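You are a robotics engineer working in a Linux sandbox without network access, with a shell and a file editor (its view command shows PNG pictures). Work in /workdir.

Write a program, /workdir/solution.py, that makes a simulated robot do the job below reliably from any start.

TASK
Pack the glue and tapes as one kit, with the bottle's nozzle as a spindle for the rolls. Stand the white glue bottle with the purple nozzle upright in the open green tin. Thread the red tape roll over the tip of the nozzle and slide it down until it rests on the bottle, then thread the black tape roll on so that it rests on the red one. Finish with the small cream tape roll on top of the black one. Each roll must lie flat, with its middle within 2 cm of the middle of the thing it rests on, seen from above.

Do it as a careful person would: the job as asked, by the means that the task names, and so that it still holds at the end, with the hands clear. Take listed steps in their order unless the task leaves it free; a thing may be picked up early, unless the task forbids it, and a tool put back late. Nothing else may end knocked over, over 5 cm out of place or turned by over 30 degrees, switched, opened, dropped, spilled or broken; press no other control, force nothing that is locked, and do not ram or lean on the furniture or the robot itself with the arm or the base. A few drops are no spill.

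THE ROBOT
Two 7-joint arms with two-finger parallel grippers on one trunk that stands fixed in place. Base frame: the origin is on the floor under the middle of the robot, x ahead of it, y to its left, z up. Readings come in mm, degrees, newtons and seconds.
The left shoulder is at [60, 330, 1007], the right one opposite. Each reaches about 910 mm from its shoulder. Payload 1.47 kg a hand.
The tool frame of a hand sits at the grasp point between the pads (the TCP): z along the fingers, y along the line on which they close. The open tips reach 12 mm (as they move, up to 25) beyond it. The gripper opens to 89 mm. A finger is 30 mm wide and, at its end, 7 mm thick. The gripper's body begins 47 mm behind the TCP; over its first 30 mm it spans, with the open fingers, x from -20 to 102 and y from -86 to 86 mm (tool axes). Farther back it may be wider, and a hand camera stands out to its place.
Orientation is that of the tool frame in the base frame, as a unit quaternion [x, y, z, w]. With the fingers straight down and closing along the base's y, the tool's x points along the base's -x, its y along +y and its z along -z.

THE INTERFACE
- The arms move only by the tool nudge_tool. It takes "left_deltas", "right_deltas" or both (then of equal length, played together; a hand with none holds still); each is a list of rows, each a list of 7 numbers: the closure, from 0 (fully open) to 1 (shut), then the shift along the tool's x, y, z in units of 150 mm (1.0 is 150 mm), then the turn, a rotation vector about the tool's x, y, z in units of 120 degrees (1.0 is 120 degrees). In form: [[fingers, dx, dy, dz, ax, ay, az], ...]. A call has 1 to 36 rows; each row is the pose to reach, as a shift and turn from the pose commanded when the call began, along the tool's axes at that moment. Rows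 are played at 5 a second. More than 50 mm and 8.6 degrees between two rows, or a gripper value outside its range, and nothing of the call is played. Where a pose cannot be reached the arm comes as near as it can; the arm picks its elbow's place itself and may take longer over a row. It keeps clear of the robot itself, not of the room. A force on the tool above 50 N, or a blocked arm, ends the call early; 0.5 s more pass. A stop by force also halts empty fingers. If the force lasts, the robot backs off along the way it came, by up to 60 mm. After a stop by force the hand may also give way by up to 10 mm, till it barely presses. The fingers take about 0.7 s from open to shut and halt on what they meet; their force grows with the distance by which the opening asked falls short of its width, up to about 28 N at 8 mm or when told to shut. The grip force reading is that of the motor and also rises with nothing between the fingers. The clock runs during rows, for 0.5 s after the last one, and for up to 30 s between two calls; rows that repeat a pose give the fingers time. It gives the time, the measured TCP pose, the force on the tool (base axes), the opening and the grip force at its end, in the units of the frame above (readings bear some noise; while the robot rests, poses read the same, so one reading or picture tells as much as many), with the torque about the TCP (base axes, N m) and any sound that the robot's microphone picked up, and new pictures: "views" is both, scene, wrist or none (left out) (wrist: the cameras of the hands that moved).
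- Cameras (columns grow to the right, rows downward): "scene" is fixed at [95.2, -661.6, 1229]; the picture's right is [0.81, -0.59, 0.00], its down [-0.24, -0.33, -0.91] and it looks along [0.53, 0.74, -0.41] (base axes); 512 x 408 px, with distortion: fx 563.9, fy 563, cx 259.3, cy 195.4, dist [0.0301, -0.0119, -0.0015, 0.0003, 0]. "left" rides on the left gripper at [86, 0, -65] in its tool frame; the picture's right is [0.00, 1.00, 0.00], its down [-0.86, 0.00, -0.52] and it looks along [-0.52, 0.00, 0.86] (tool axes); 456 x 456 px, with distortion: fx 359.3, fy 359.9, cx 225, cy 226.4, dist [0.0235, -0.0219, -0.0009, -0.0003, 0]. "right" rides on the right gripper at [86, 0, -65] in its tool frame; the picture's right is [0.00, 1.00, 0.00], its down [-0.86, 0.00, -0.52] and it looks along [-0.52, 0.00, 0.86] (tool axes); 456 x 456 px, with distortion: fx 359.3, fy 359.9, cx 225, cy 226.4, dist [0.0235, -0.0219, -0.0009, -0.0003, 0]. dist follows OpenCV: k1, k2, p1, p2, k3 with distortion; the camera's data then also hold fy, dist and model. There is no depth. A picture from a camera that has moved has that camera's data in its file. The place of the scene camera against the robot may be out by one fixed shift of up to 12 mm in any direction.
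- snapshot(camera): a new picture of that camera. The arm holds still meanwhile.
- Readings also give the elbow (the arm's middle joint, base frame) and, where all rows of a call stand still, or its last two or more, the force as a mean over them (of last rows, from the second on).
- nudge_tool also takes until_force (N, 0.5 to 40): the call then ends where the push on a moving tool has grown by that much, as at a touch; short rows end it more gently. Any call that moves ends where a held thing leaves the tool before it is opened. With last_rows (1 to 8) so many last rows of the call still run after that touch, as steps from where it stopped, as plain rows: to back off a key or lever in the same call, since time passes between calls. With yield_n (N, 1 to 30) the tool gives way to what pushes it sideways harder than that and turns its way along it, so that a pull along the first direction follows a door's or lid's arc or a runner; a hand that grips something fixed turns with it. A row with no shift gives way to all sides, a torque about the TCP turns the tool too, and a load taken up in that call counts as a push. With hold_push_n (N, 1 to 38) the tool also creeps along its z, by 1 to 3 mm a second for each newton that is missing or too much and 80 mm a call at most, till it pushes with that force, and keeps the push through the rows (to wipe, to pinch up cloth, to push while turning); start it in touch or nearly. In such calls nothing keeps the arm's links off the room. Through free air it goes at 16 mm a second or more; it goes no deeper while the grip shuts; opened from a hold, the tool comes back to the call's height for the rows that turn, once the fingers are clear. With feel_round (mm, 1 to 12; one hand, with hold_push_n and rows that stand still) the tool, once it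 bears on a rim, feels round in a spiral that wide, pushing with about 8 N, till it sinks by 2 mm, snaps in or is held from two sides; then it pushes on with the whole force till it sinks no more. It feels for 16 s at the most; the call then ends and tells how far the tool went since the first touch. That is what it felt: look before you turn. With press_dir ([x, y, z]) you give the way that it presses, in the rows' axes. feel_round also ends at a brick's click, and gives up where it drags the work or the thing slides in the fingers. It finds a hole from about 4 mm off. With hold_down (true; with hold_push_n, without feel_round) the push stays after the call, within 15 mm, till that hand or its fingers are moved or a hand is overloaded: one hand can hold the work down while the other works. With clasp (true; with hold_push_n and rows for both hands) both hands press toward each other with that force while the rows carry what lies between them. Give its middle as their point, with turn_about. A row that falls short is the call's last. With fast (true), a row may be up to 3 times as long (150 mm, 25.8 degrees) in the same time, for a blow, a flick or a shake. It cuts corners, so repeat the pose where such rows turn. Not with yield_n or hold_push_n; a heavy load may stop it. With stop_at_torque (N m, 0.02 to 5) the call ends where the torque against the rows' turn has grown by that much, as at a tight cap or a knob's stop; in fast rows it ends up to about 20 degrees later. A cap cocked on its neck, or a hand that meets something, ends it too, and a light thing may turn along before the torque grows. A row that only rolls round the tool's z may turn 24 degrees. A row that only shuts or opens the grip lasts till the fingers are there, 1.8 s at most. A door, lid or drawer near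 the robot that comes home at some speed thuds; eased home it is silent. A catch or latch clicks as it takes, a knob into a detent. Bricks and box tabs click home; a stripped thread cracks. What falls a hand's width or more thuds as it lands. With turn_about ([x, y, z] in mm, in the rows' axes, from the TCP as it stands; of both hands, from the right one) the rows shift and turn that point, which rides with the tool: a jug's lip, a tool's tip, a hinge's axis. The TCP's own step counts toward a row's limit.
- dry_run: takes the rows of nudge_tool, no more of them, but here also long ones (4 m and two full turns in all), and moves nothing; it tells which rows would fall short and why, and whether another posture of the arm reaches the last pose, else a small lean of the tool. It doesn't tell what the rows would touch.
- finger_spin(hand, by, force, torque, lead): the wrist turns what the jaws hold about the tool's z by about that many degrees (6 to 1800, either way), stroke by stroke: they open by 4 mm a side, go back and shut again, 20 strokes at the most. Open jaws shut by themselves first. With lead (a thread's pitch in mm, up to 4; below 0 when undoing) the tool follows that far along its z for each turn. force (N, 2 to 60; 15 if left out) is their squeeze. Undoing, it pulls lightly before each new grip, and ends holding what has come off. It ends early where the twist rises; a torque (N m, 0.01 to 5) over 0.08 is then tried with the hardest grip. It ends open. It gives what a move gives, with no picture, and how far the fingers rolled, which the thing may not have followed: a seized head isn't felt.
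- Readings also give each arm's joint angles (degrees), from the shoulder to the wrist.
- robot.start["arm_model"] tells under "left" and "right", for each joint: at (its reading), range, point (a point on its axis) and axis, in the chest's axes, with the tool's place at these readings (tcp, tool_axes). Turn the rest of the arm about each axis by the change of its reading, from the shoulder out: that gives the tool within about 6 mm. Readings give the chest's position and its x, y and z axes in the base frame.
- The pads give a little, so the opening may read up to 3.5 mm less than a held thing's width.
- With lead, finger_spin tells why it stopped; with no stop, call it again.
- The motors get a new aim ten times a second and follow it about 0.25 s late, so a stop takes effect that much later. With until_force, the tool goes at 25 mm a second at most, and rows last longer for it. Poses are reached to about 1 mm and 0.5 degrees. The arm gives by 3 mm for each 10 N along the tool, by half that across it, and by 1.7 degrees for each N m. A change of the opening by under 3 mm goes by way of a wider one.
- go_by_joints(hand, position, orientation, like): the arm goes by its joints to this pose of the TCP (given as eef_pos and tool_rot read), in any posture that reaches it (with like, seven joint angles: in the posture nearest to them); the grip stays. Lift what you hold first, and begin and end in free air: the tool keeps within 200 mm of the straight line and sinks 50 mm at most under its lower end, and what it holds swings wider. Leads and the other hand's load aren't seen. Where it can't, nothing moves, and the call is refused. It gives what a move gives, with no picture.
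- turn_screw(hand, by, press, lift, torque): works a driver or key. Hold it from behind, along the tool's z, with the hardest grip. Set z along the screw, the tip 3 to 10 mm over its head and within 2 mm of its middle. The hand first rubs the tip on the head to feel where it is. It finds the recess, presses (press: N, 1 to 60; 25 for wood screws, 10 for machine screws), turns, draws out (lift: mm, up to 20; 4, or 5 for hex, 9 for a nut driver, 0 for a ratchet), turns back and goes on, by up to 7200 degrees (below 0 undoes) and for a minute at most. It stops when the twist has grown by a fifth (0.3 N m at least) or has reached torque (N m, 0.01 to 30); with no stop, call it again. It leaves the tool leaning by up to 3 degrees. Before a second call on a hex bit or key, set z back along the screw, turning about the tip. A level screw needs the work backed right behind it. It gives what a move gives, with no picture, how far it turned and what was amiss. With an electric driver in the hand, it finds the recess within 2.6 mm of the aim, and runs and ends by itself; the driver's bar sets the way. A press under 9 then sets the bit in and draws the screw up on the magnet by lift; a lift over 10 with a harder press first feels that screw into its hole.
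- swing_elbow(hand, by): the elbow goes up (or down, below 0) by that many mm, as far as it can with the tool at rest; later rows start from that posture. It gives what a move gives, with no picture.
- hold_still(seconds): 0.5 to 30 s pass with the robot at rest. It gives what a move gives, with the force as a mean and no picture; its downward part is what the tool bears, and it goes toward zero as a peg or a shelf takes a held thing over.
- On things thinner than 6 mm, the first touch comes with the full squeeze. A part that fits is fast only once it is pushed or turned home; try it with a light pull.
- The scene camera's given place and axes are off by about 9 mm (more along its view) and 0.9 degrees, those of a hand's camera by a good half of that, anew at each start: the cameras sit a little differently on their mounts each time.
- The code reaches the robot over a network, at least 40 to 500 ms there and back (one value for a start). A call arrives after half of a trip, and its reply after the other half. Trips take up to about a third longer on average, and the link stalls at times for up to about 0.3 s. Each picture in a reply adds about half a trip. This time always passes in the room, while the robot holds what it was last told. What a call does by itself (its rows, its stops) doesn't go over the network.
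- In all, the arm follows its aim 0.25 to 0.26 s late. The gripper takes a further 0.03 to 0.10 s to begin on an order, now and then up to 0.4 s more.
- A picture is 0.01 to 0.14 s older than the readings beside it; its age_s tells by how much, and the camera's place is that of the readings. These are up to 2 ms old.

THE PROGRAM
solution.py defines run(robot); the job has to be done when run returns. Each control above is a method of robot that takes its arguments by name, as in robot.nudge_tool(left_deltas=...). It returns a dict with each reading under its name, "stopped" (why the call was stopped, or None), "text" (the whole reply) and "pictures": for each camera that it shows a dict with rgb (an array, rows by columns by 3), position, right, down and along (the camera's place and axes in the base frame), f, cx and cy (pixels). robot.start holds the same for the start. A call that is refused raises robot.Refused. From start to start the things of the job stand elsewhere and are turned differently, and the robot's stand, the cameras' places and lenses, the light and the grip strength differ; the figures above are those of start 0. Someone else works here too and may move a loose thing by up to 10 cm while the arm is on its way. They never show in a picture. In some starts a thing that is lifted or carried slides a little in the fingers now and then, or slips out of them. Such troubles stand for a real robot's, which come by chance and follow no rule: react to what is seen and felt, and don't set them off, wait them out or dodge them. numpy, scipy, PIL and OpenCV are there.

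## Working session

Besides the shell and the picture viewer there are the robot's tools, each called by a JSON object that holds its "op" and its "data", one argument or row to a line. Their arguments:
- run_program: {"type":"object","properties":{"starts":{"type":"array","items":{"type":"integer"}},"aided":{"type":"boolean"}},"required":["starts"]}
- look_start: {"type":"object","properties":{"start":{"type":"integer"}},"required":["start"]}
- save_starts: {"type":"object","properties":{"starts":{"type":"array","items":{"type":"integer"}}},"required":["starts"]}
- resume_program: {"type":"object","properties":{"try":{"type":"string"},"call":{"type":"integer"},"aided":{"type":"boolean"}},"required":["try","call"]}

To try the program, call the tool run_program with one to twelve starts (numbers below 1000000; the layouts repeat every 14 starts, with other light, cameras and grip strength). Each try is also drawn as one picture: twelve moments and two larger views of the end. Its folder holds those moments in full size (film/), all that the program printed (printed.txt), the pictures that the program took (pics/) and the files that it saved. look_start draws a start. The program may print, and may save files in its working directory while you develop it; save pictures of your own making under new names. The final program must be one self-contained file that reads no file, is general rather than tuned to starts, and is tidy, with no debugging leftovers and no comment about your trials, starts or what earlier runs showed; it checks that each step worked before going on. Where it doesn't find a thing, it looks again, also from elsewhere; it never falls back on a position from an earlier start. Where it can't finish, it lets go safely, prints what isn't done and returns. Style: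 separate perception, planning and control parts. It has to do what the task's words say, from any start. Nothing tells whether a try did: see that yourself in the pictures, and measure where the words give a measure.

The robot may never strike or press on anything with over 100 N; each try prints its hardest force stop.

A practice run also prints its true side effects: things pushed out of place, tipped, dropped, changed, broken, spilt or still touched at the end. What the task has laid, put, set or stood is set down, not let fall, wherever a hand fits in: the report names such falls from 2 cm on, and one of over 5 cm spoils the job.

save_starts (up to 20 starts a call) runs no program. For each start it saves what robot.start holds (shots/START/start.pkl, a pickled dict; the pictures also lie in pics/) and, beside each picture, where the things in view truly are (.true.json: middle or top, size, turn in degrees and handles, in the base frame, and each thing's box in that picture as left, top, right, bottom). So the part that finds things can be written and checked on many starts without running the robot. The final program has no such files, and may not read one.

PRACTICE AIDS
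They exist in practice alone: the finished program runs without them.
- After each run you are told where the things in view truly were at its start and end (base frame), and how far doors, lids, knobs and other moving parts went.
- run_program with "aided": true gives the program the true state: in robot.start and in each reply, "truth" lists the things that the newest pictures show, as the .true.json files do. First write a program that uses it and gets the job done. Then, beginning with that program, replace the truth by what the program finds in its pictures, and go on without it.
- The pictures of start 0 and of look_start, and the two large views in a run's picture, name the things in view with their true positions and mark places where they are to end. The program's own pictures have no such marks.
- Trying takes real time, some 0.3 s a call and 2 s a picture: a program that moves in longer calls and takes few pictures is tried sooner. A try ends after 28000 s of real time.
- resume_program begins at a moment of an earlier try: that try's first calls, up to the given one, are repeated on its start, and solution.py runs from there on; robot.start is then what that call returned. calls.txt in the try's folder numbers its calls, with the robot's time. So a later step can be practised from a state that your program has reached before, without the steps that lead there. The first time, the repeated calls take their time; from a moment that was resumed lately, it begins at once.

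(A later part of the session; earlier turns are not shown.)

View /workdir/viz/m0.png

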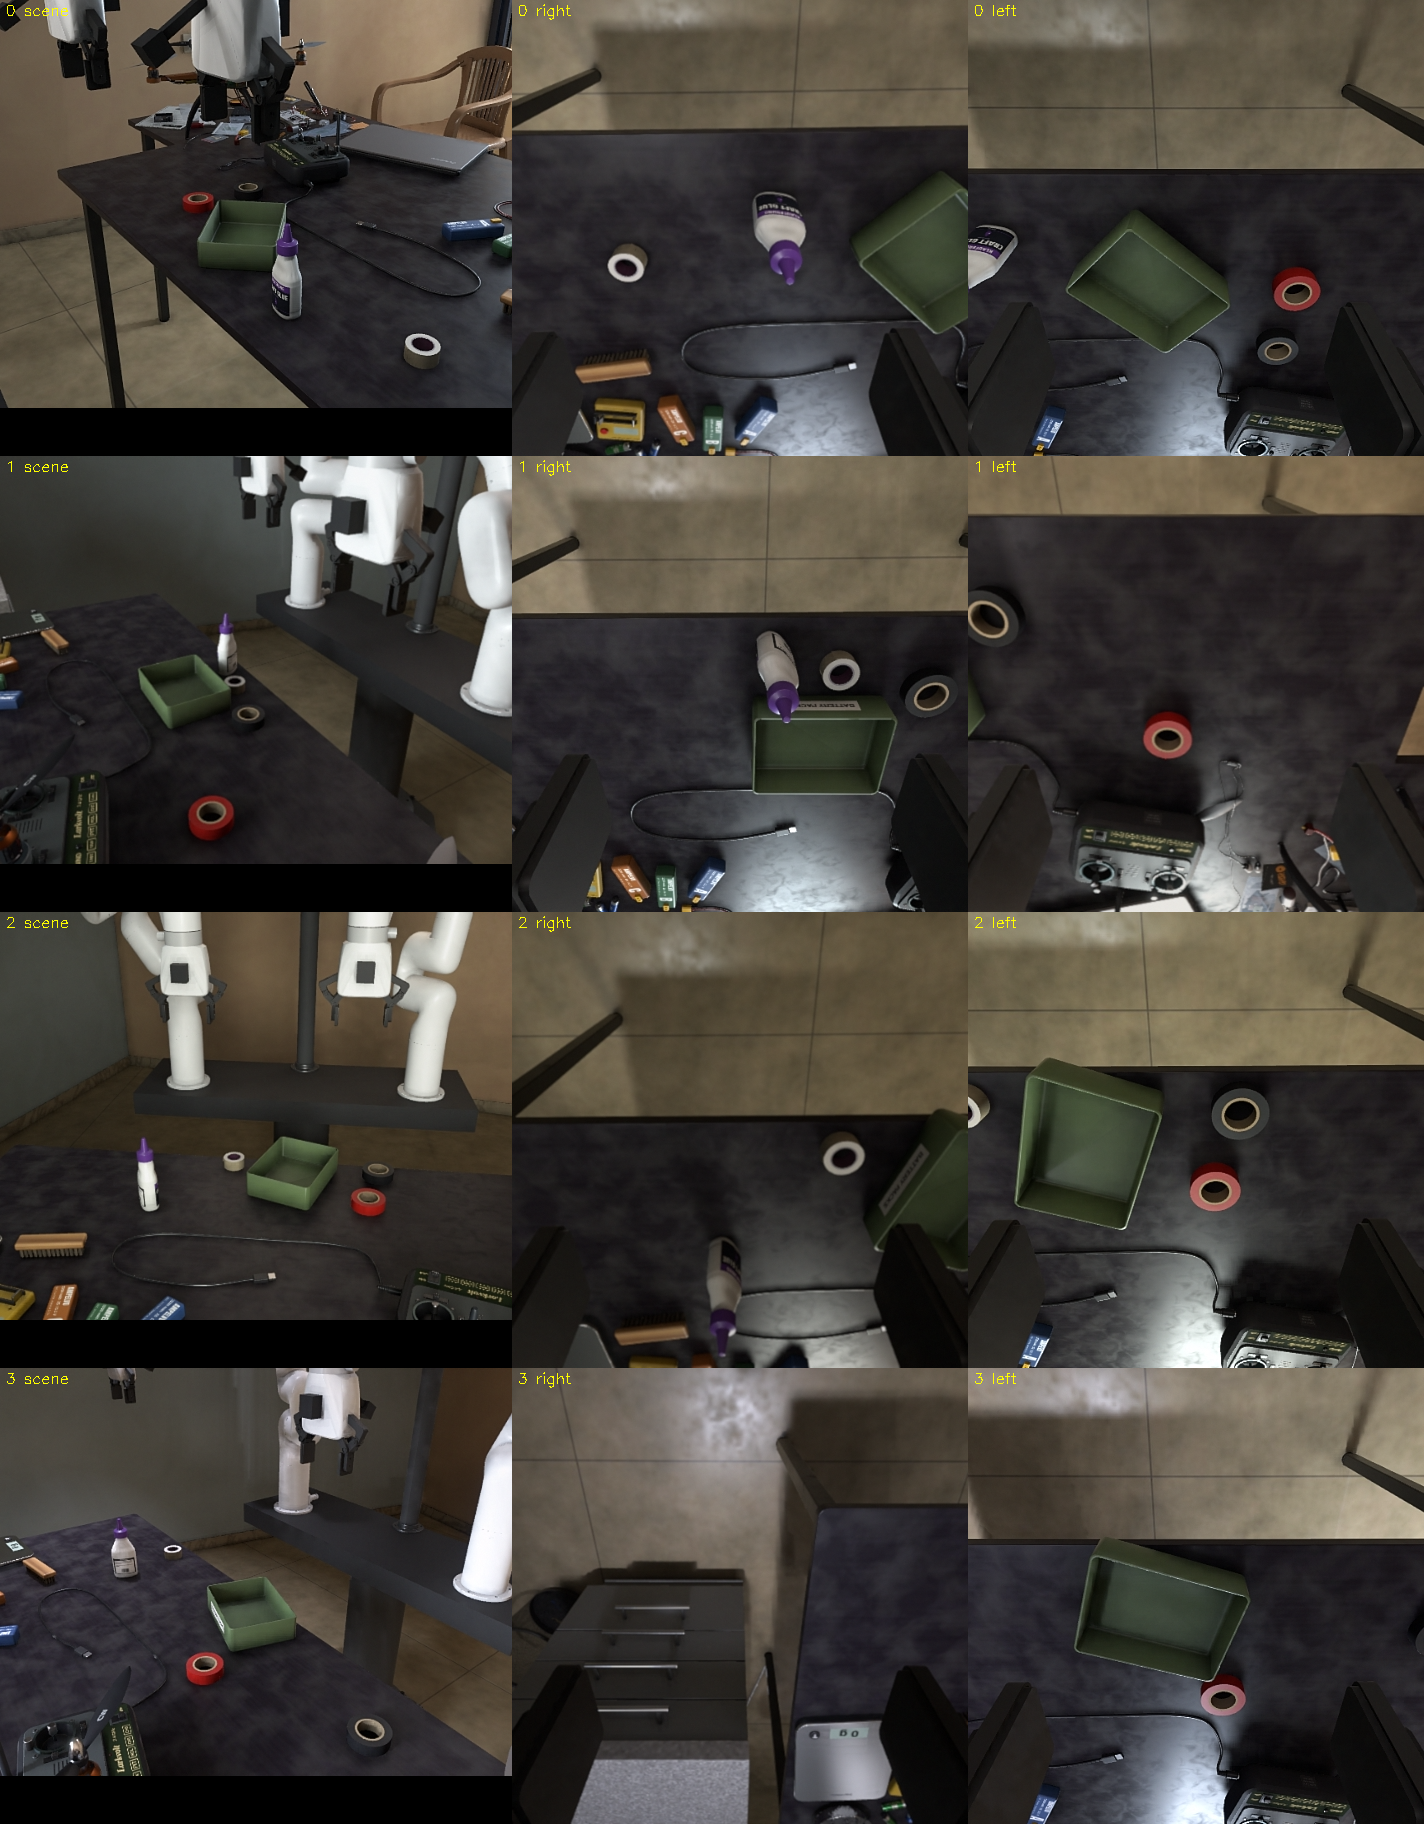

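View /workdir/viz/m1.png

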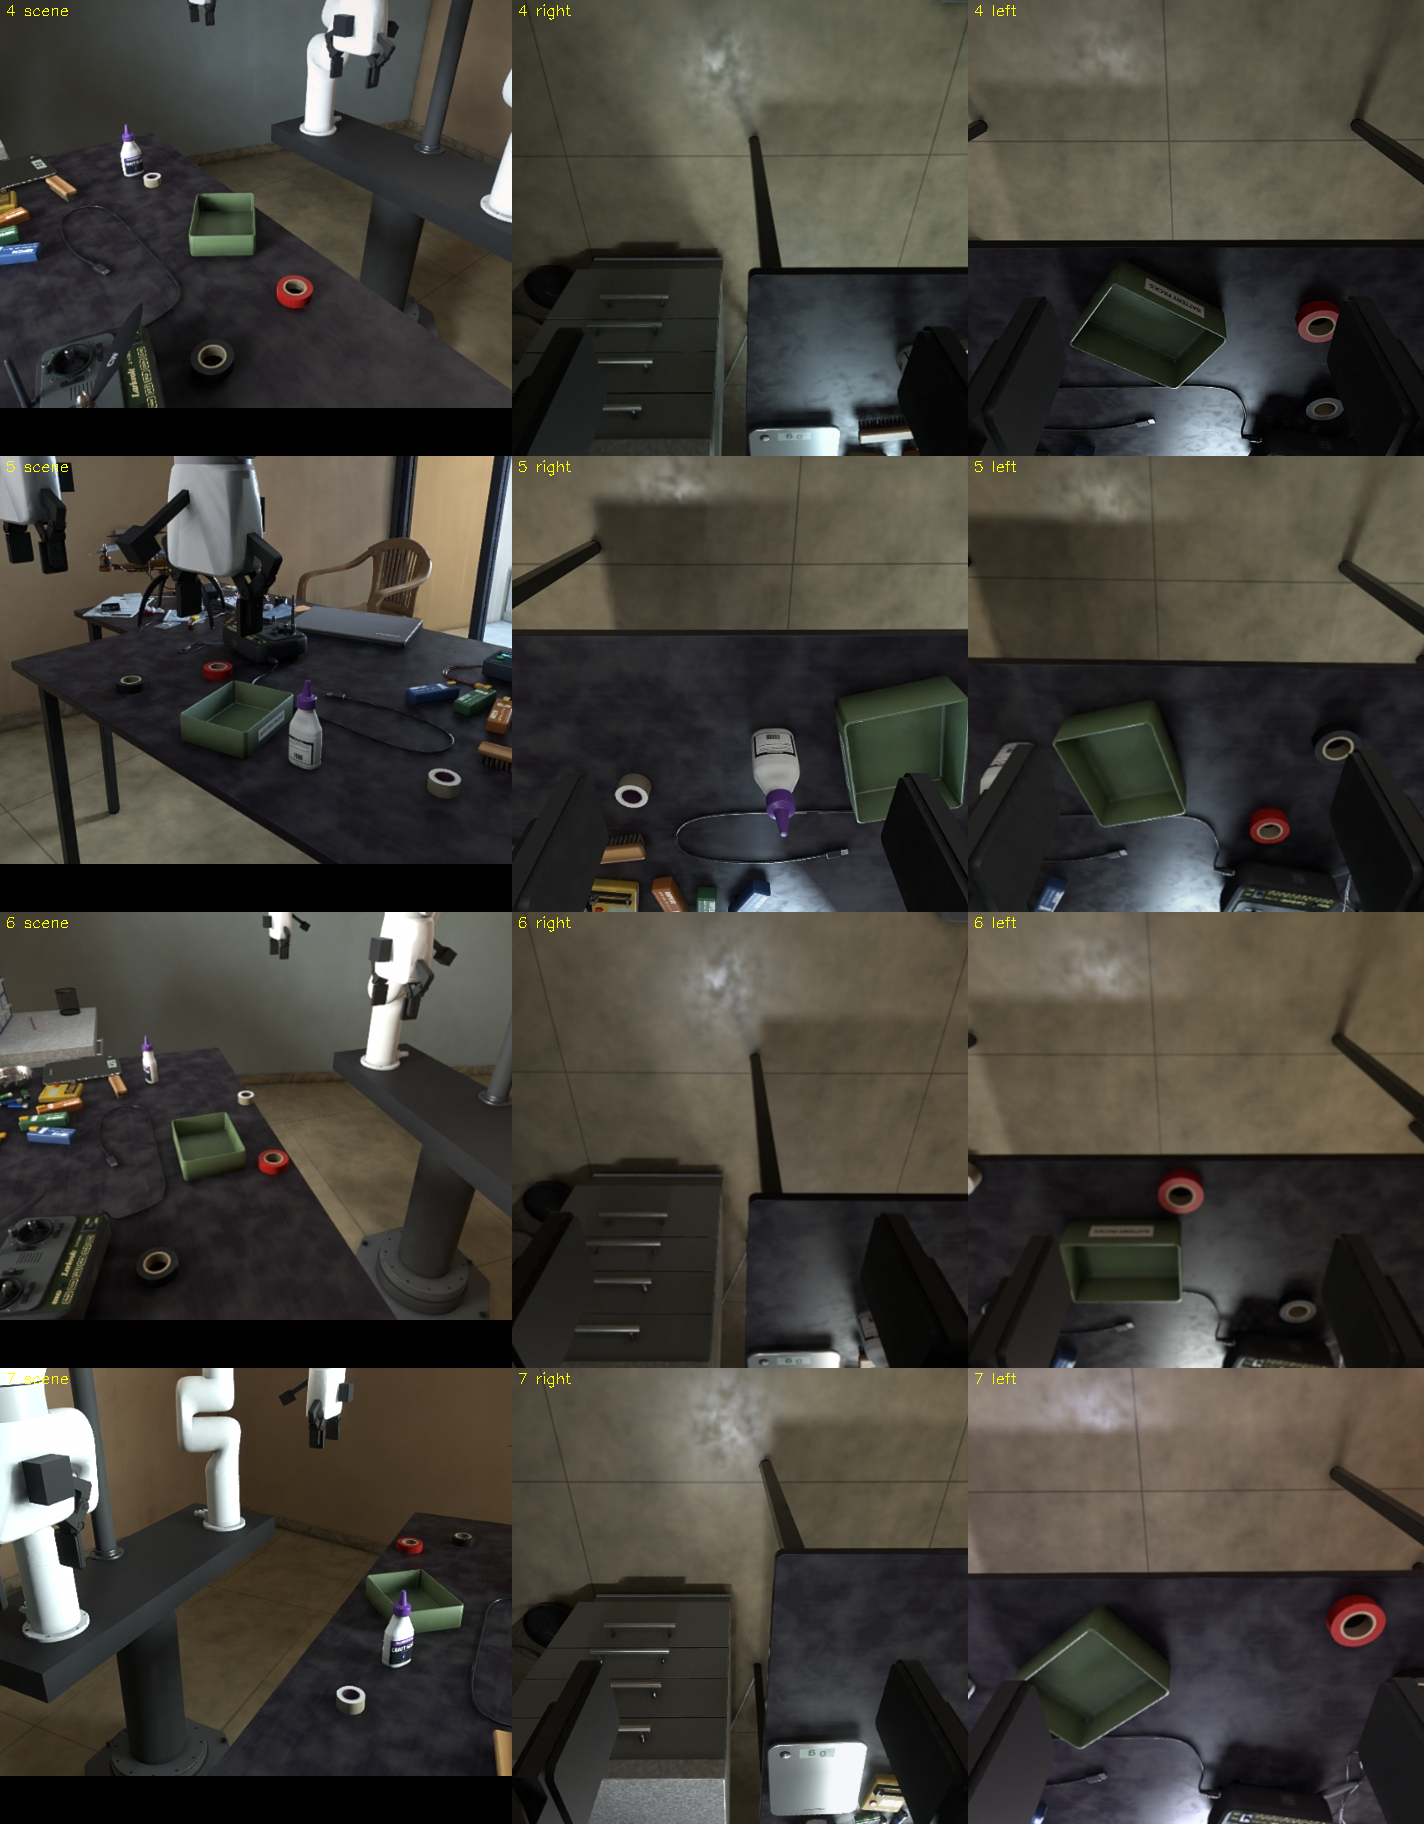

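View /workdir/viz/m2.png

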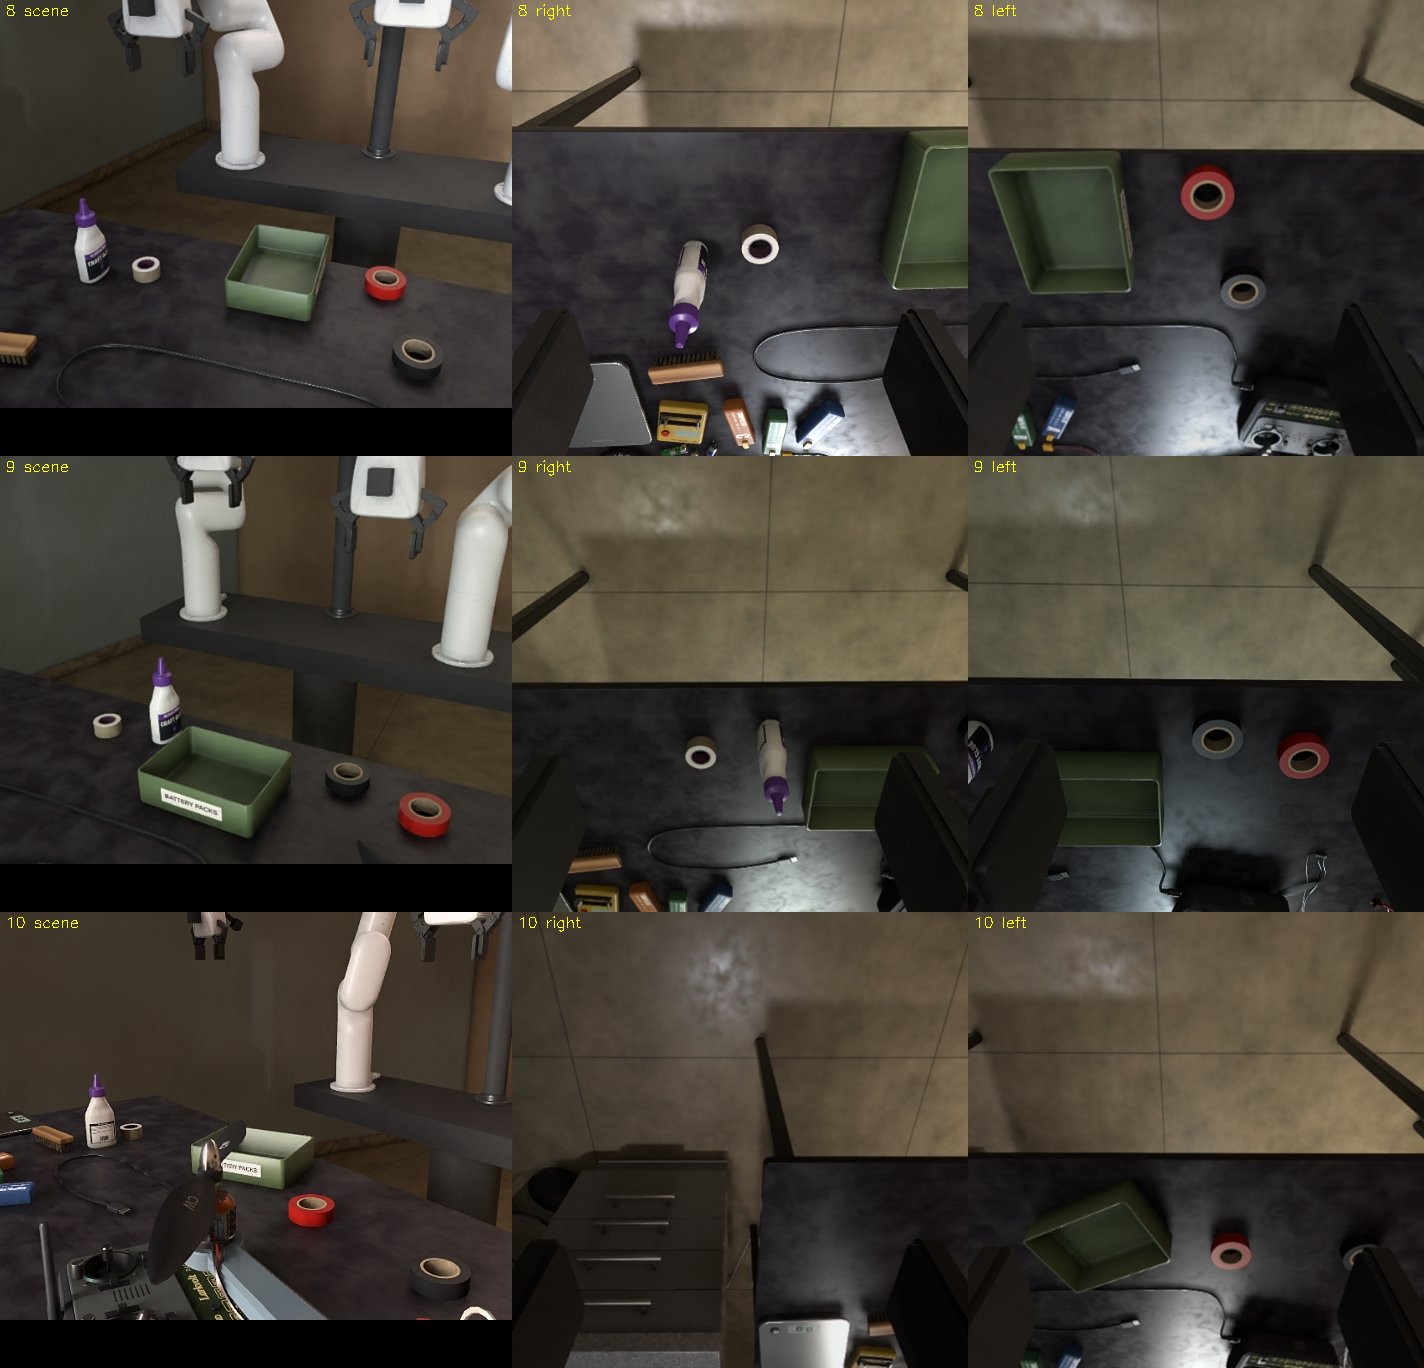

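View /workdir/viz/m3.png

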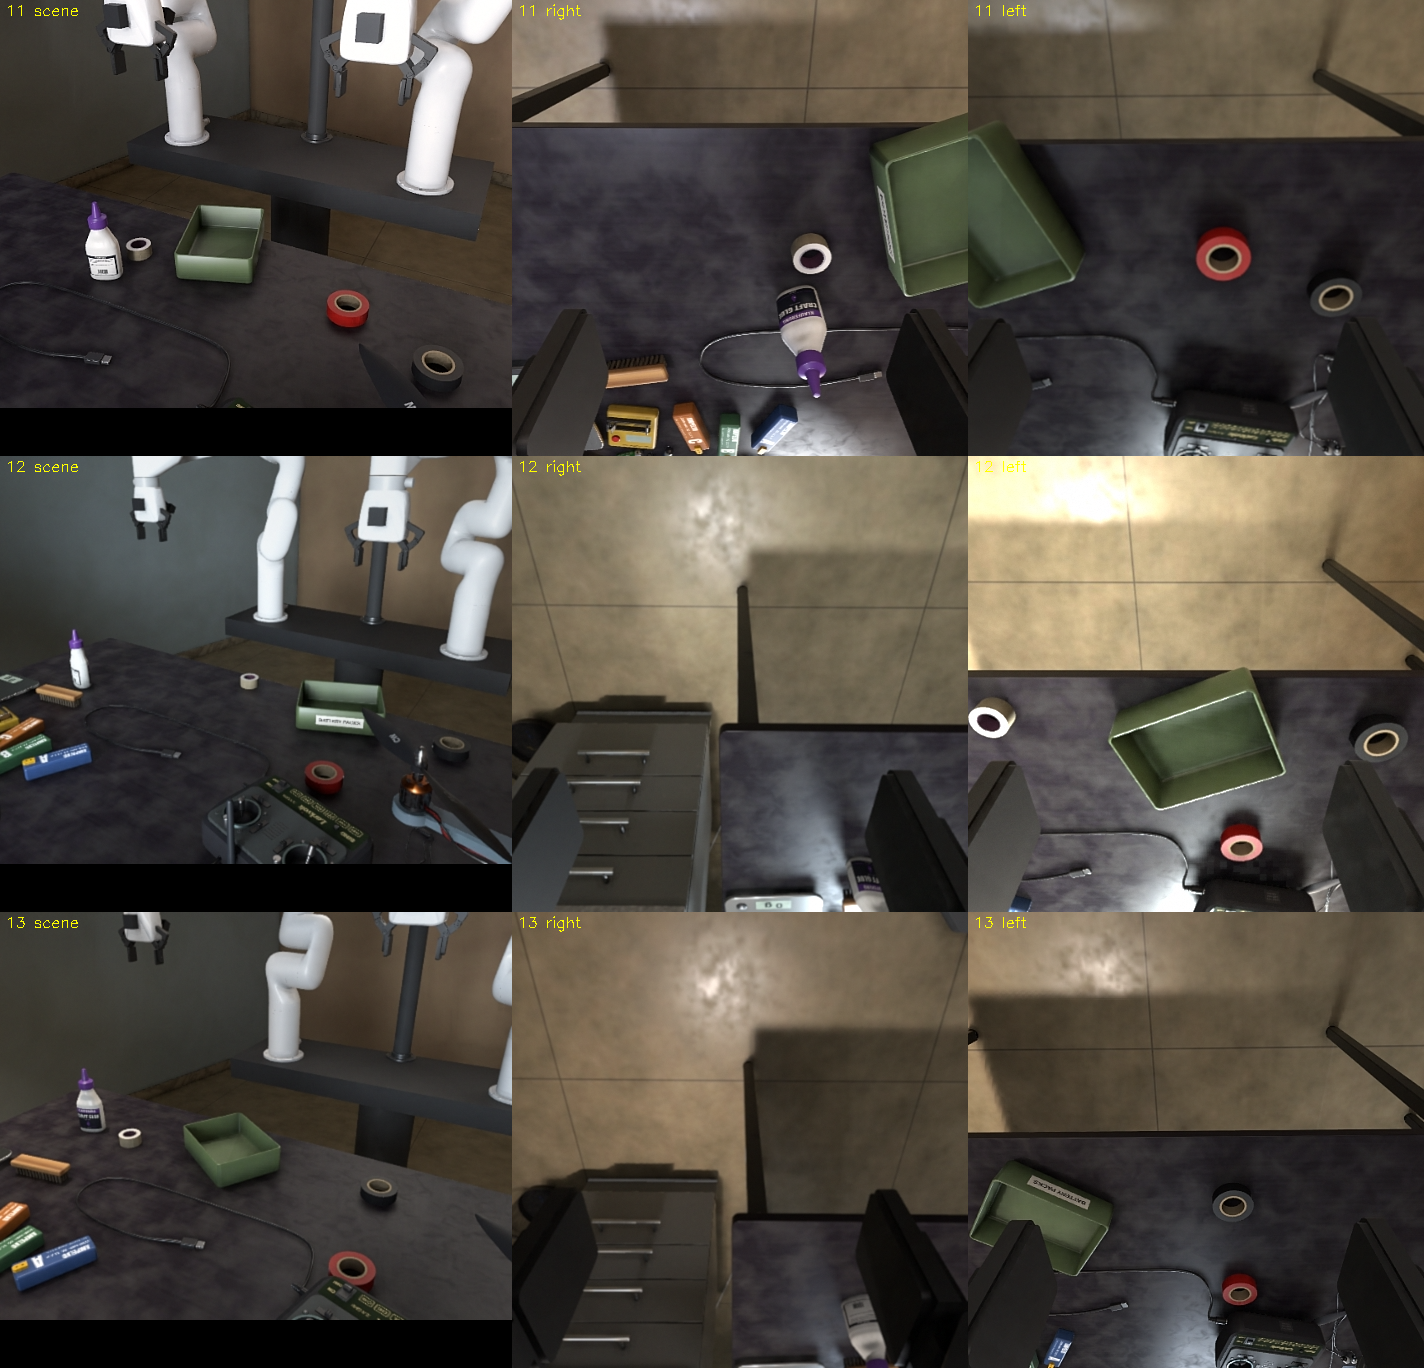

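```bash
cd /workdir; cat > crop.py <<'E'
import pickle,cv2,numpy as np,json
tiles=[]
for i,c,n in [(0,'scene','glue bottle'),(5,'scene','glue bottle'),(9,'scene','glue bottle'),(8,'scene','glue bottle'),(10,'scene','glue bottle'),(11,'scene','glue bottle'),(0,'right','glue bottle'),(5,'right','glue bottle'),(0,'scene','paper tape roll'),(11,'right','paper tape roll'),(11,'left','insulating tape'),(10,'scene','insulating tape')]:
    s=pickle.load(open(f'shots/{i}/start.pkl','rb'))
    t=json.load(open(f'shots/{i}/pics/000_{c}.true.json'))['things']
    o=[o for o in t if o['name']==n and 'box' in o][0]
    l,tp,r,b=o['box']; cx,cy=(l+r)/2,(tp+b)/2; h=max(r-l,b-tp)*1.25
    k=400/h
    M=np.array([[k,0,200-k*cx],[0,k,200-k*cy]])
    tiles.append(cv2.warpAffine(s['pictures'][c]['rgb'][...,::-1],M,(400,400),flags=cv2.INTER_CUBIC))
cv2.imwrite('viz/c.png',np.vstack([np.hstack(tiles[i:i+4]) for i in range(0,12,4)]))
E
python3 crop.py; cat shots/1/pics/000_left.true.json
```

```text
{"time_s": 0.0, "things": [{"name": "glue bottle", "centre": [490.0, -40.0, 820.0], "size": [53.0, 34.0, 140.0], "yaw": 35.0, "tilt": 0, "foot_top_z": [750.0, 890.0]}, {"name": "battery tin", "top": [620.0, 20.0, 754.0], "size": [164.0, 124.0], "yaw": -90.0}, {"name": "insulating tape", "centre": [711.0, 336.0, 759.0], "size": [62.0, 62.0, 19.0], "yaw": 84.0, "tilt": 0, "foot_top_z": [750.0, 769.0], "box": [176, 256, 223, 303]}, {"name": "insulating tape", "centre": [547.0, 154.0, 759.0], "size": [62.0, 62.0, 19.0], "yaw": 94.0, "tilt": 0, "foot_top_z": [750.0, 769.0], "box": [-10, 129, 58, 192]}, {"name": "paper tape roll", "centre": [514.0, 39.0, 760.0], "size": [43.0, 41.0, 21.0], "yaw": -171.0, "tilt": 0, "foot_top_z": [750.0, 771.0]}, {"name": "battery tin", "centre": [620.0, 20.0, 775.0], "size":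 [170.0, 130.0, 50.0], "yaw": -90.0, "tilt": 0, "foot_top_z": [750.0, 800.0], "box": [-10, 184, 17, 285]}, {"name": "anticlockwise propeller", "centre": [739.0, 685.0, 980.0], "size": [109.0, 202.0, 26.0], "yaw": -90.0, "tilt": 0, "foot_top_z": [966.0, 993.0]}, {"name": "earphone splitter", "centre": [766.0, 424.0, 753.0], "size": [7.0, 5.0, 16.0], "yaw": 165.0, "tilt": 88, "foot_top_z": [750.0, 756.0], "box": [259, 304, 270, 310]}]}
```

View /workdir/viz/c.png

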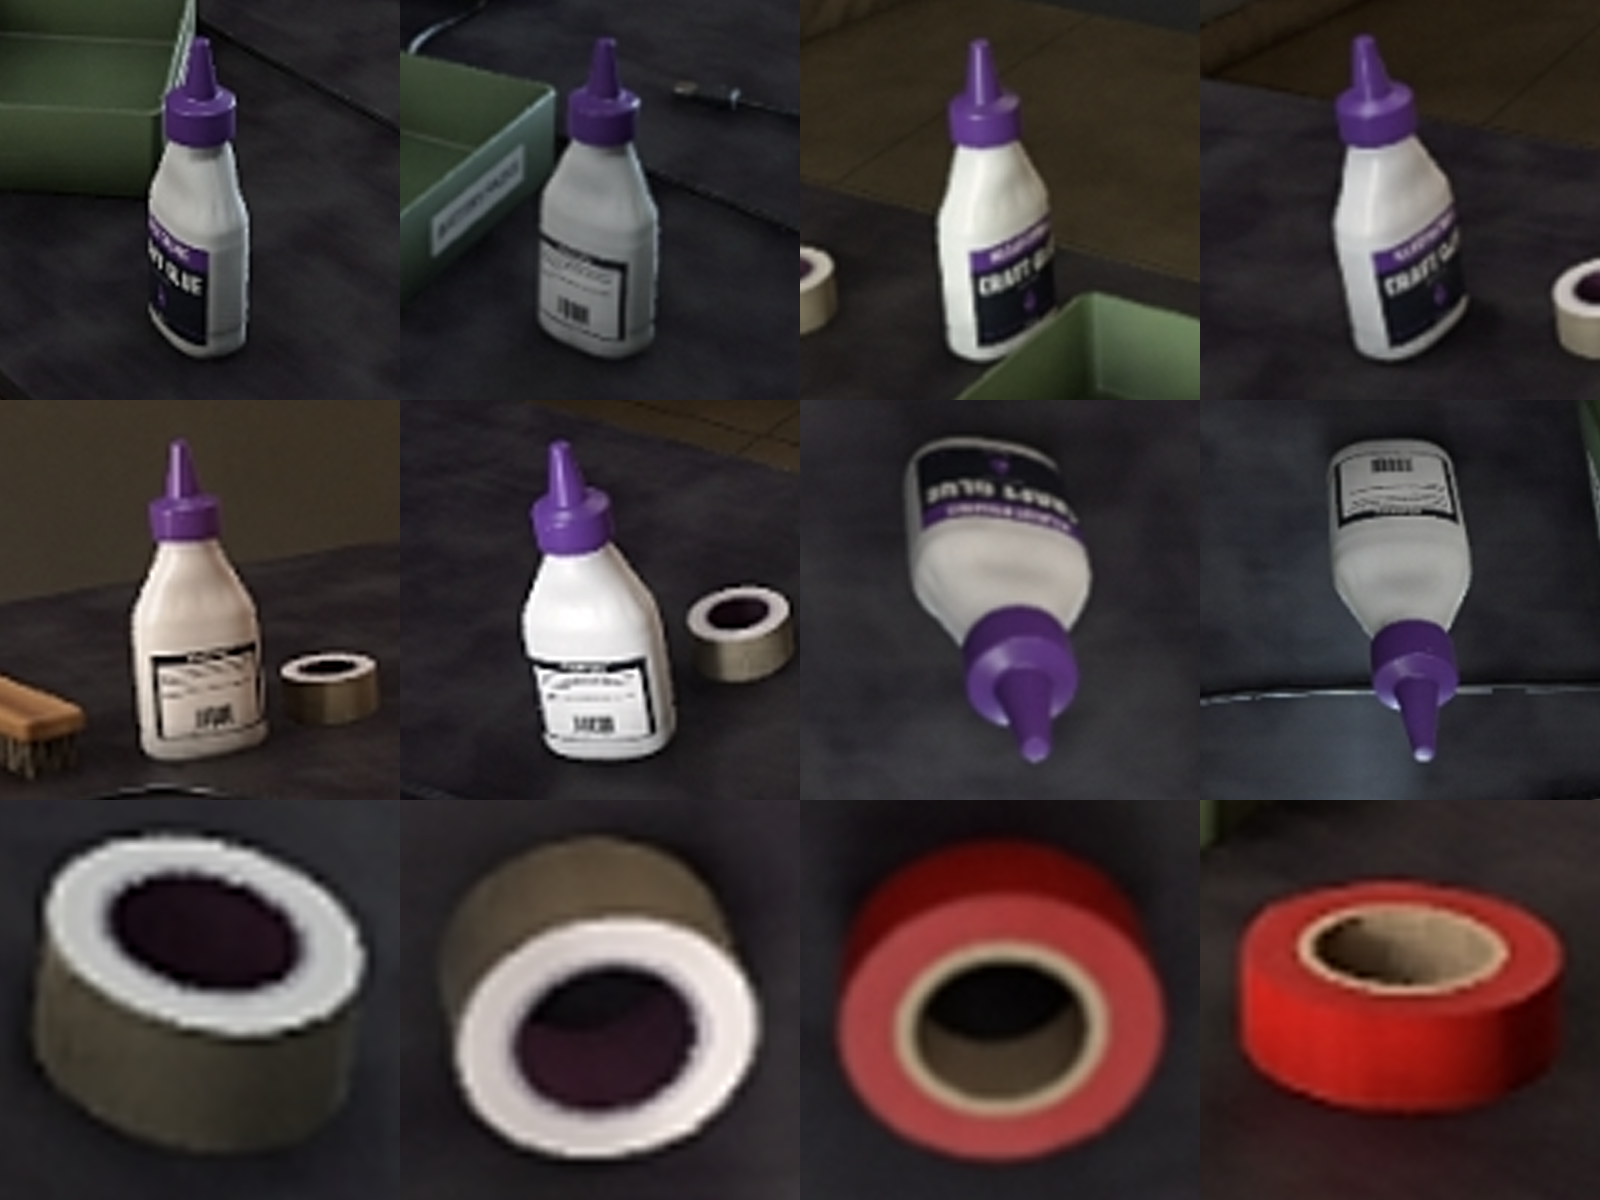

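```bash
cd /workdir; mkdir -p dev; cat > dev/base.py <<'E'
import numpy as np, pickle, time
from scipy.spatial.transform import Rotation as Rot
def orient(heading, tilt, cam_far=True):
    """heading: direction (deg) the fingers lean toward; camera on the far or near side"""
    h=np.radians(heading); t=np.radians(tilt)
    d=np.array([np.cos(h),np.sin(h),0]); up=np.array([0,0,1.])
    z=np.sin(t)*d-np.cos(t)*up; x=np.cos(t)*d+np.sin(t)*up
    if not cam_far: x=-x
    return np.column_stack([x,np.cross(z,x),z])
class Bot:
    def __init__(s,robot):
        s.r=robot; s.last=dict(robot.start); s.grip={'left':0.,'right':0.}; s.log=[]
    def pose(s,h): return np.array(s.last[h+'_eef_pos'],float),Rot.from_quat(s.last[h+'_tool_rot']).as_matrix()
    def rows(s,h,p,R,g,step=40,astep=8,hold=0,spin=None):
        p0,R0=s.pose(h)
        if R is None: R=R0
        if p is None: p=p0
        d=R0.T@(np.array(p,float)-p0); rv=Rot.from_matrix(R0.T@R).as_rotvec()
        n=int(max(1,np.ceil(np.linalg.norm(d)/step),np.ceil(np.degrees(np.linalg.norm(rv))/astep)))
        rows=[[g,*(d*k/n/150),*(np.degrees(rv)*k/n/120)] for k in range(1,n+1)]
        rows+= [rows[-1]]*hold
        return [[float(v) for v in r] for r in rows]
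    def move(s,h,p=None,R=None,g=None,step=40,astep=8,hold=0,**kw):
        if g is not None: s.grip[h]=g
        rows=s.rows(h,p,R,s.grip[h],step,astep,hold)
        if len(rows)>36:
            o=s.r.nudge_tool(**{h+'_deltas':rows[:30]}); s.last.update(o)
            return s.move(h,p,R,g,step,astep,hold,**kw)
        o=s.r.nudge_tool(**{h+'_deltas':rows},**kw); s.last.update(o)
        q,Q=s.pose(h)
        print(h,'t',o['time_s'],'pos',q,'err',None if p is None else np.round(q-p,1),None if R is None else np.round(np.degrees(Rot.from_matrix(R.T@Q).as_rotvec()),2),'F',o.get(h+'_force'),'w',o.get(h+'_gripper_width'),o.get(h+'_grasp_force'),'J',o.get(h+'_joint angles'),o['stopped'])
        if o.get('pictures'): s.log.append(o)
        return o
    def snap(s,c):
        o=s.r.snapshot(camera=c); s.log.append(dict(o,**{k:v for k,v in s.last.items() if k not in o})); return o
    def save(s,n='log.pkl'): pickle.dump(s.log,open(n,'wb'))
E
cat > dev/e1.py <<'E'
def run(robot):
    b=Bot(robot)
    print(robot.start['truth'])
    o=b.move('right',[500,-250,1000],orient(-90,0),g=0); print(o['text']); print(o.keys())
    o=b.move('right',[500,-250,1000],orient(0,20),views='both'); print(o['text'])
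    bot=np.array([535,-128,750.])
    for hd,t,dz in [(25,30,190),(25,50,170),(25,30,150),(-20,30,150),(60,30,150),(25,0,160)]:
        b.move('right',bot+[0,0,dz],orient(hd,t),views='wrist')
    # side views of the bottle
    b.move('right',[535,-128,1000],orient(25,0))
    b.move('right',[480,-250,1000],orient(60,60))
    b.move('right',[490,-215,880],orient(60,80),views='both')
    print(robot.dry_run(right_deltas=b.rows('right',[1100,-250,1000],orient(0,0),0,step=100))['text'])
    b.move('right',[480,-250,1000],orient(60,60))
    b.move('right',[500,-400,1000],orient(0,0))
    for g in (0,0.15,0.3,0.53,0.7,1):
        b.move('right',[520,-420,790],orient(0,0),g=g,hold=3)
        o=b.move('right',[520,-420,750],orient(0,0),step=3,until_force=2); print(o['text'])
    b.move('right',[520,-420,900],orient(0,0),g=0)
    b.move('right',[610,-310,830],orient(0,30),views='wrist')
    b.move('right',[610,-310,830],orient(0,55),views='wrist')
    o=b.snap('right'); print(o['text'],o.keys())
    b.move('left',[550,265,1000],orient(90,0))
    b.move('left',[617,265,900],orient(0,30),views='wrist')
    b.move('left',[617,265,830],orient(0,30),views='wrist')
    b.move('left',[733,253,850],orient(0,30),views='both')
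    b.save()
E
cat dev/base.py dev/e1.py > solution.py
```

```text
(no output)
```

{"op": "run_program", "data": {
  "starts": [0],
  "aided": true
}}

```text
start 0: the program crashed; ended at 983 s after 1003 calls; force stops 0; side effects: none; picture: runs/002_start0/film.png
truly, at the start (base frame, mm): glue bottle middle [535.0, -128.0, 820.0], turned -100.0 degrees; battery tin top [597.0, 68.0, 754.0], turned 46.0 degrees; insulating tape middle [617.0, 265.0, 759.0], turned 96.0 degrees; insulating tape middle [733.0, 253.0, 759.0], turned 41.0 degrees; paper tape roll middle [610.0, -310.0, 760.0], turned 150.0 degrees; battery tin middle [597.0, 68.0, 775.0], turned 46.0 degrees
truly, at the end (base frame, mm): glue bottle middle [535.0, -128.0, 820.0], turned -100.0 degrees; battery tin top [597.0, 68.0, 754.0], turned 46.0 degrees; insulating tape middle [617.0, 265.0, 759.0], turned 96.0 degrees; insulating tape middle [733.0, 253.0, 759.0], turned 41.0 degrees; paper tape roll middle [610.0, -310.0, 760.0], turned 150.0 degrees; battery tin middle [597.0, 68.0, 775.0], turned 46.0 degrees; bench brush middle [800.0, -360.0, 764.0], turned -80.0 degrees; data cable middle [776.0, -62.0, 753.0]
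.2, -0.1, 0.6] w 88.7 0.1 J [152.9, -106.8, -30.9, 108.9, -90.4, 150.7, -175.3] None
right t 15.4 pos [ 481.  -231.2 1015.4] err [-39.  188.8 225.4] [ -0.27  -0.14 112.43] F [1.1, 0.5, 0.1] w 88.7 0.0 J [154.4, -107.9, -29.3, 109.3, -91.5, 152.3, -175.1] None
Traceback (most recent call last):
  File "solution.py", line 54, in run
    o=b.move('right',[520,-420,750],orient(0,0),step=3,until_force=2); print(o['text'])
  File "solution.py", line 28, in move
    return s.move(h,p,R,g,step,astep,hold,**kw)
           ~~~~~~^^^^^^^^^^^^^^^^^^^^^^^^^^^^^^
  File "solution.py", line 28, in move
    return s.move(h,p,R,g,step,astep,hold,**kw)
           ~~~~~~^^^^^^^^^^^^^^^^^^^^^^^^^^^^^^
  File "solution.py", line 28, in move
    return s.move(h,p,R,g,step,astep,hold,**kw)
           ~~~~~~^^^^^^^^^^^^^^^^^^^^^^^^^^^^^^
  File "solution.py", line 27, in move
    o=s.r.nudge_tool(**{h+'_deltas':rows[:30]}); s.last.update(o)
RecursionError: maximum recursion depth exceeded
```

```bash
cd /workdir; ls runs/002_start0 runs/002_start0/pics; head -c 9000 runs/002_start0/printed.txt | cut -c1-700; head -20 runs/002_start0/calls.txt | cut -c1-200
```

```text
runs/002_start0:
calls.txt
film
film.png
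pics
printed.txt
solution.py

runs/002_start0/pics:
000_left.json
000_left.png
000_right.json
000_right.png
000_scene.json
000_scene.png
002_right.json
002_right.png
002_scene.json
002_scene.png
003_right.json
003_right.png
004_right.json
004_right.png
005_right.json
005_right.png
006_right.json
006_right.png
007_right.json
007_right.png
008_right.json
008_right.png
012_right.json
012_right.png
012_scene.json
012_scene.png
[{'name': 'glue bottle', 'centre': [535.0, -128.0, 820.0], 'size': [53.0, 34.0, 140.0], 'yaw': -100.0, 'tilt': 0, 'foot_top_z': [750.0, 890.0]}, {'name': 'battery tin', 'top': [597.0, 68.0, 754.0], 'size': [164.0, 124.0], 'yaw': 46.0}, {'name': 'insulating tape', 'centre': [617.0, 265.0, 759.0], 'size': [62.0, 62.0, 19.0], 'yaw': 96.0, 'tilt': 0, 'foot_top_z': [750.0, 769.0]}, {'name': 'insulating tape', 'centre': [733.0, 253.0, 759.0], 'size': [62.0, 62.0, 19.0], 'yaw': 41.0, 'tilt': 0, 'foot_top_z': [750.0, 769.0]}, {'name': 'paper tape roll', 'centre': [610.0, -310.0, 760.0], 'size': [43.0, 41.0, 21.0], 'yaw': 150.0, 'tilt': 0, 'foot_top_z': [750.0, 771.0]}, {'name': 'battery tin', 'centr
right t 2.8 pos [ 482.4 -230.7 1015.8] err [-17.6  19.3  15.8] [ 0.   -0.33 22.43] F [0.5, 0.2, 0.0] w 88.7 0.0 J [152.8, -107.2, -30.7, 109.4, -90.6, 150.5, -175.4] None
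time_s: 2.8
left_eef_pos: [371.7, 123.3, 1073.2]
left_tool_rot: [0.0, 1.0, 0.0, 0.0]
left_force: [0.9, -0.5, -0.7]
left_torque: [0.0, -0.02, -0.02]
left_gripper_width: 88.9
left_grasp_force: 0.0
left_joint angles: [55.3, -21.5, -17.7, 119.7, -6.5, 80.9, -140.2]
left_elbow: [39.2, 387.5, 1296.0]
right_eef_pos: [482.4, -230.7, 1015.8]
right_tool_rot: [-0.556, 0.831, 0.002, 0.002]
right_force: [0.5, 0.2, 0.0]
right_torque: [0.04, -0.01, -0.01]
right_gripper_width: 88.7
right_grasp_force: 0.0
right_joint angles: [152.8, -107.2, -30.7, 109.4, -90.6, 150.5, -175.4]
right_elbow: [333.0, -438.2, 962.4]
right hand out of reach, approached as far as the arm can: row 10 (row 10: joint 7 at its end (1 is at the shoulder); short by 10.0 mm and 8.0 degrees)
right joints allow a turn about the tool's z of: [350.0, 0.0]
chest position: [0.1, 0.1, 1007.1]
chest axes: [[1.0, 0.0001, 0.0], [-0.0001, 1.0, 0.0001], [0.0, -0.0001, 1.0]]
dict_keys(['stopped', 'text', 'time_s', 'left_eef_pos', 'left_tool_rot', 'left_force', 'left_torque', 'left_gripper_width', 'left_grasp_force', 'left_joint angles', 'left_elbow', 'right_eef_pos', 'right_tool_rot', 'right_force', 'right_torque', 'right_gripper_width', 'right_grasp_force', 'right_joint angles', 'right_elbow', 'right hand out of reach, approached as far as the arm can', "right joints allow a turn about the tool's z of", 'chest position', 'chest axes', 'truth', 'pictures'])
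right t 3.7 pos [ 482.4 -230.8 1016.1] err [-17.6  19.2  16.1] [-19.99 -13.11 111.05] F [-0.4, 0.0, 0.5] w 88.7 0.2 J [152.9, -106.8, -30.9, 108.9, -90.4, 150.7, -175.3] None
time_s: 3.7
left_eef_pos: [371.6, 122.8, 1073.1]
left_tool_rot: [0.0, 1.0, 0.0, 0.0]
left_force: [0.2, -0.3, 1.2]
left_torque: [-0.02, 0.01, -0.01]
left_gripper_width: 88.9
left_grasp_force: 0.1
left_joint angles: [55.3, -21.5, -17.7, 119.7, -6.5, 80.9, -140.2]
left_elbow: [39.7, 388.0, 1297.4]
right_eef_pos: [482.4, -230.8, 1016.1]
right_tool_rot: [-0.556, 0.831, 0.0, -0.003]
right_force: [-0.4, 0.0, 0.5]
right_torque: [0.03, 0.05, 0.04]
right_gripper_width: 88.7
right_grasp_force: 0.2
right_joint angles: [152.9, -106.8, -30.9, 108.9, -90.4, 150.7, -175.3]
right_elbow: [333.9, -437.1, 965.3]
right hand out of reach, approached as far as the arm can: row 1 (row 1: joint 7 at its end (1 is at the shoulder); short by 2.0 mm and 8.0 degrees)
right joints allow a turn about the tool's z of: [350.0, 0.0]
chest position: [0.1, 0.1, 1007.1]
chest axes: [[1.0, 0.0, 0.0], [0.0, 1.0, 0.0], [0.0, 0.0, 1.0]]
right t 4.8 pos [ 482.4 -230.8 1016.1] err [ -52.6 -102.8   76.1] [-36.2  -14.03 133.43] F [-1.1, 0.7, -0.4] w 88.7 0.0 J [152.9, -106.8, -30.9, 108.9, -90.4, 150.7, -175.3] None
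right t 5.8 pos [ 482.4 -230.8 1016.1] err [ -52.6 -102.8   96.1] [-59.45 -23.09 126.44] F [-0.6, 0.4, -0.2] w 88.7 0.0 J [152.9, -106.8, -30.9, 108.9, -90.4, 150.7, -175.3] None
right t 6.8 pos [ 482.4 -230.8 1016.1] err [ -52.6 -102.8  116.1] [-36.2  -14.03 133.43] F [0.4, -1.1, 0.3] w 88.7 0.1 J [152.9, -106.8, -30.9, 108.9, -90.4, 150.7, -175.3] None
right t 7.7 pos [ 482.4 -230.8 1016.1] err [ -52.6 -102.8  116.1] [-24.51 -23.08  90.01] F [0.1, 0.6, 0.0] w 88.7 0.1 J [152.9, -106.8, -30.9, 108.9, -90.4, 150.7, -175.3] None
right t 8.7 pos [ 482.4 -230.8 1016.1] err [ -52.6 -102.8  116.1] [-45.13  -3.21 166.7 ] F [-0.5, -0.1, -0.4] w 88.7 0.1 J [152.9, -106.8, -30.9, 108.9, -90.4, 150.7, -175.3] None
right t 9.7 pos [ 482.4 -230.8 1016.1] err [ -52.6 -102.8  106.1] [-4.3000e-01 -1.0000e-01  1.3743e+02] F [-0.4, 0.5, 0.4] w 88.7 0.1 J [152.9, -106.8, -30.9, 108.9, -90.4, 150.7, -175.3] None
right t 10.6 pos [ 482.4 -230.8 1016.1] err [ -52.6 -102.8   16.1] [-4.3000e-01 -1.0000e-01  1.3743e+02] F [-0.8, 0.6, -0.6] w 88.7 0.1 J [152.9, -106.8, -30.9, 108.9, -90.4, 150.7, -175.3] None
right t 11.5 pos [ 482.4 -230.8 1016.1] err [ 2.4 19.2 16.1] [-87.1   -5.96 149.97] F [-0.8, 0.1, -0.6] w 88.7 0.1 J [152.9, -106.8, -30.9, 108.9, -90.4, 150.7, -175.3] None
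right t 12.4 pos [ 482.4 -230.8 1016.1] err [ -7.6 -15.8 136.1] [-112.29   -7.61  133.11] F [-0.2, 0.6, -0.5] w 88.7 0.1 J [152.9, -106.8, -30.9, 108.9, -90.4, 150.7, -175.3] None
right hand would fall short: row 1, 2, 3, 4, 5, 6, 7, 8, 9, 10, 11, 12, 13, 14, 15 (row 1: joint 7 at its end (1 is at the shoulder); short by 41.0 mm and 8.0 degrees; no clear posture reaches the last pose from here)
right t 13.6 pos [ 482.4 -230.8 1016.1] err [ 2.4 19.2 16.1] [-87.1   -5.96 149.97] F [0.4, 0.6, 0.6] w 88.7 0.1 J [152.9, -106.8, -30.9, 108.9, -90.4, 150.7, -175.3] None
right t 14.5 pos [ 482.4 -230.8 1016.1] err [-17.6 169.2  16.1] [ -0.41   0.   112.43] F [0.2, -0.1, 0.6] w 88.7 0.1 J [152.9, -106.8, -30.9, 108.9, -90.4, 150.7, -175.3] None
right t 15.4 pos [ 481.  -231.2 1015.4] err [-39.  188.8 225.4] [ -0.27  -0.14 112.43] F [1.1, 0.5, 0.1] w 88.7 0.0 J [154.4, -107.9, -29.3, 109.3, -91.5, 152.3, -175.1] None
Traceback (most recent call last):
  File "solution.py", line 54, in run
    o=b.move('right',[520,-420,750],orient(0,0),step=3,until_force=2); print(o['text'])
  File "solution.py", line 28, in move
    return s.move(h,p,R,g,step,astep,hold,**kw)
           ~~~~~~^^^^^^^^^^^^^^^^^^^^^^^^^^^^^^
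  File "solution.py", line 28, in move
    return s.move(h,p,R,g,step,astep,hold,**kw)
           ~~~~~~^^^^^^^^^^^^^^^^^^^^^^^^^^^^^^
  File "solution.py", line 28, in move
    return s.move(h,p,R,g,step,astep,hold,**kw)
           ~~~~~~^^^^^^^^^^^^^^^^^^^^^^^^^^^^^^
  File "solution.py", line 27, in move
    o=s.r.nudge_tool(**{h+'_deltas':rows[:30]}); s.last.update(o)
RecursionError: maximum recursion depth exceeded
1 2.8 s nudge_tool
2 3.7 s nudge_tool
3 4.8 s nudge_tool
4 5.8 s nudge_tool
5 6.8 s nudge_tool
6 7.7 s nudge_tool
7 8.7 s nudge_tool
8 9.7 s nudge_tool
9 10.6 s nudge_tool
10 11.5 s nudge_tool
11 12.4 s nudge_tool
12 12.7 s dry_run
13 13.6 s nudge_tool
14 14.5 s nudge_tool
15 15.4 s nudge_tool
16 16.5 s nudge_tool
17 17.6 s nudge_tool
18 18.6 s nudge_tool
19 19.7 s nudge_tool
20 20.8 s nudge_tool
```

```bash
cd /workdir; python3 - <<'E'
s=open('dev/base.py').read()
s=s.replace("""        if len(rows)>36:
            o=s.r.nudge_tool(**{h+'_deltas':rows[:30]}); s.last.update(o)
            return s.move(h,p,R,g,step,astep,hold,**kw)
""","""        assert len(rows)<=36
""").replace("o['stopped'])","o['stopped'],[v for k,v in o.items() if 'reach' in k])")
open('dev/base.py','w').write(s)
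s=open('dev/e1.py').read()
s=s.replace("    print(robot.start['truth'])\n","").replace("orient(-90,0),g=0); print(o['text']); print(o.keys())","orient(90,0),g=0)").replace("views='both'); print(o['text'])","views='both')").replace("[550,265,1000],orient(90,0)","[550,265,1000],orient(-90,0)")
s=s.replace("until_force=2); print(o['text'])","until_force=2)")
open('dev/e1.py','w').write(s)
E
cat dev/base.py dev/e1.py > solution.py
```

```text
(no output)
```

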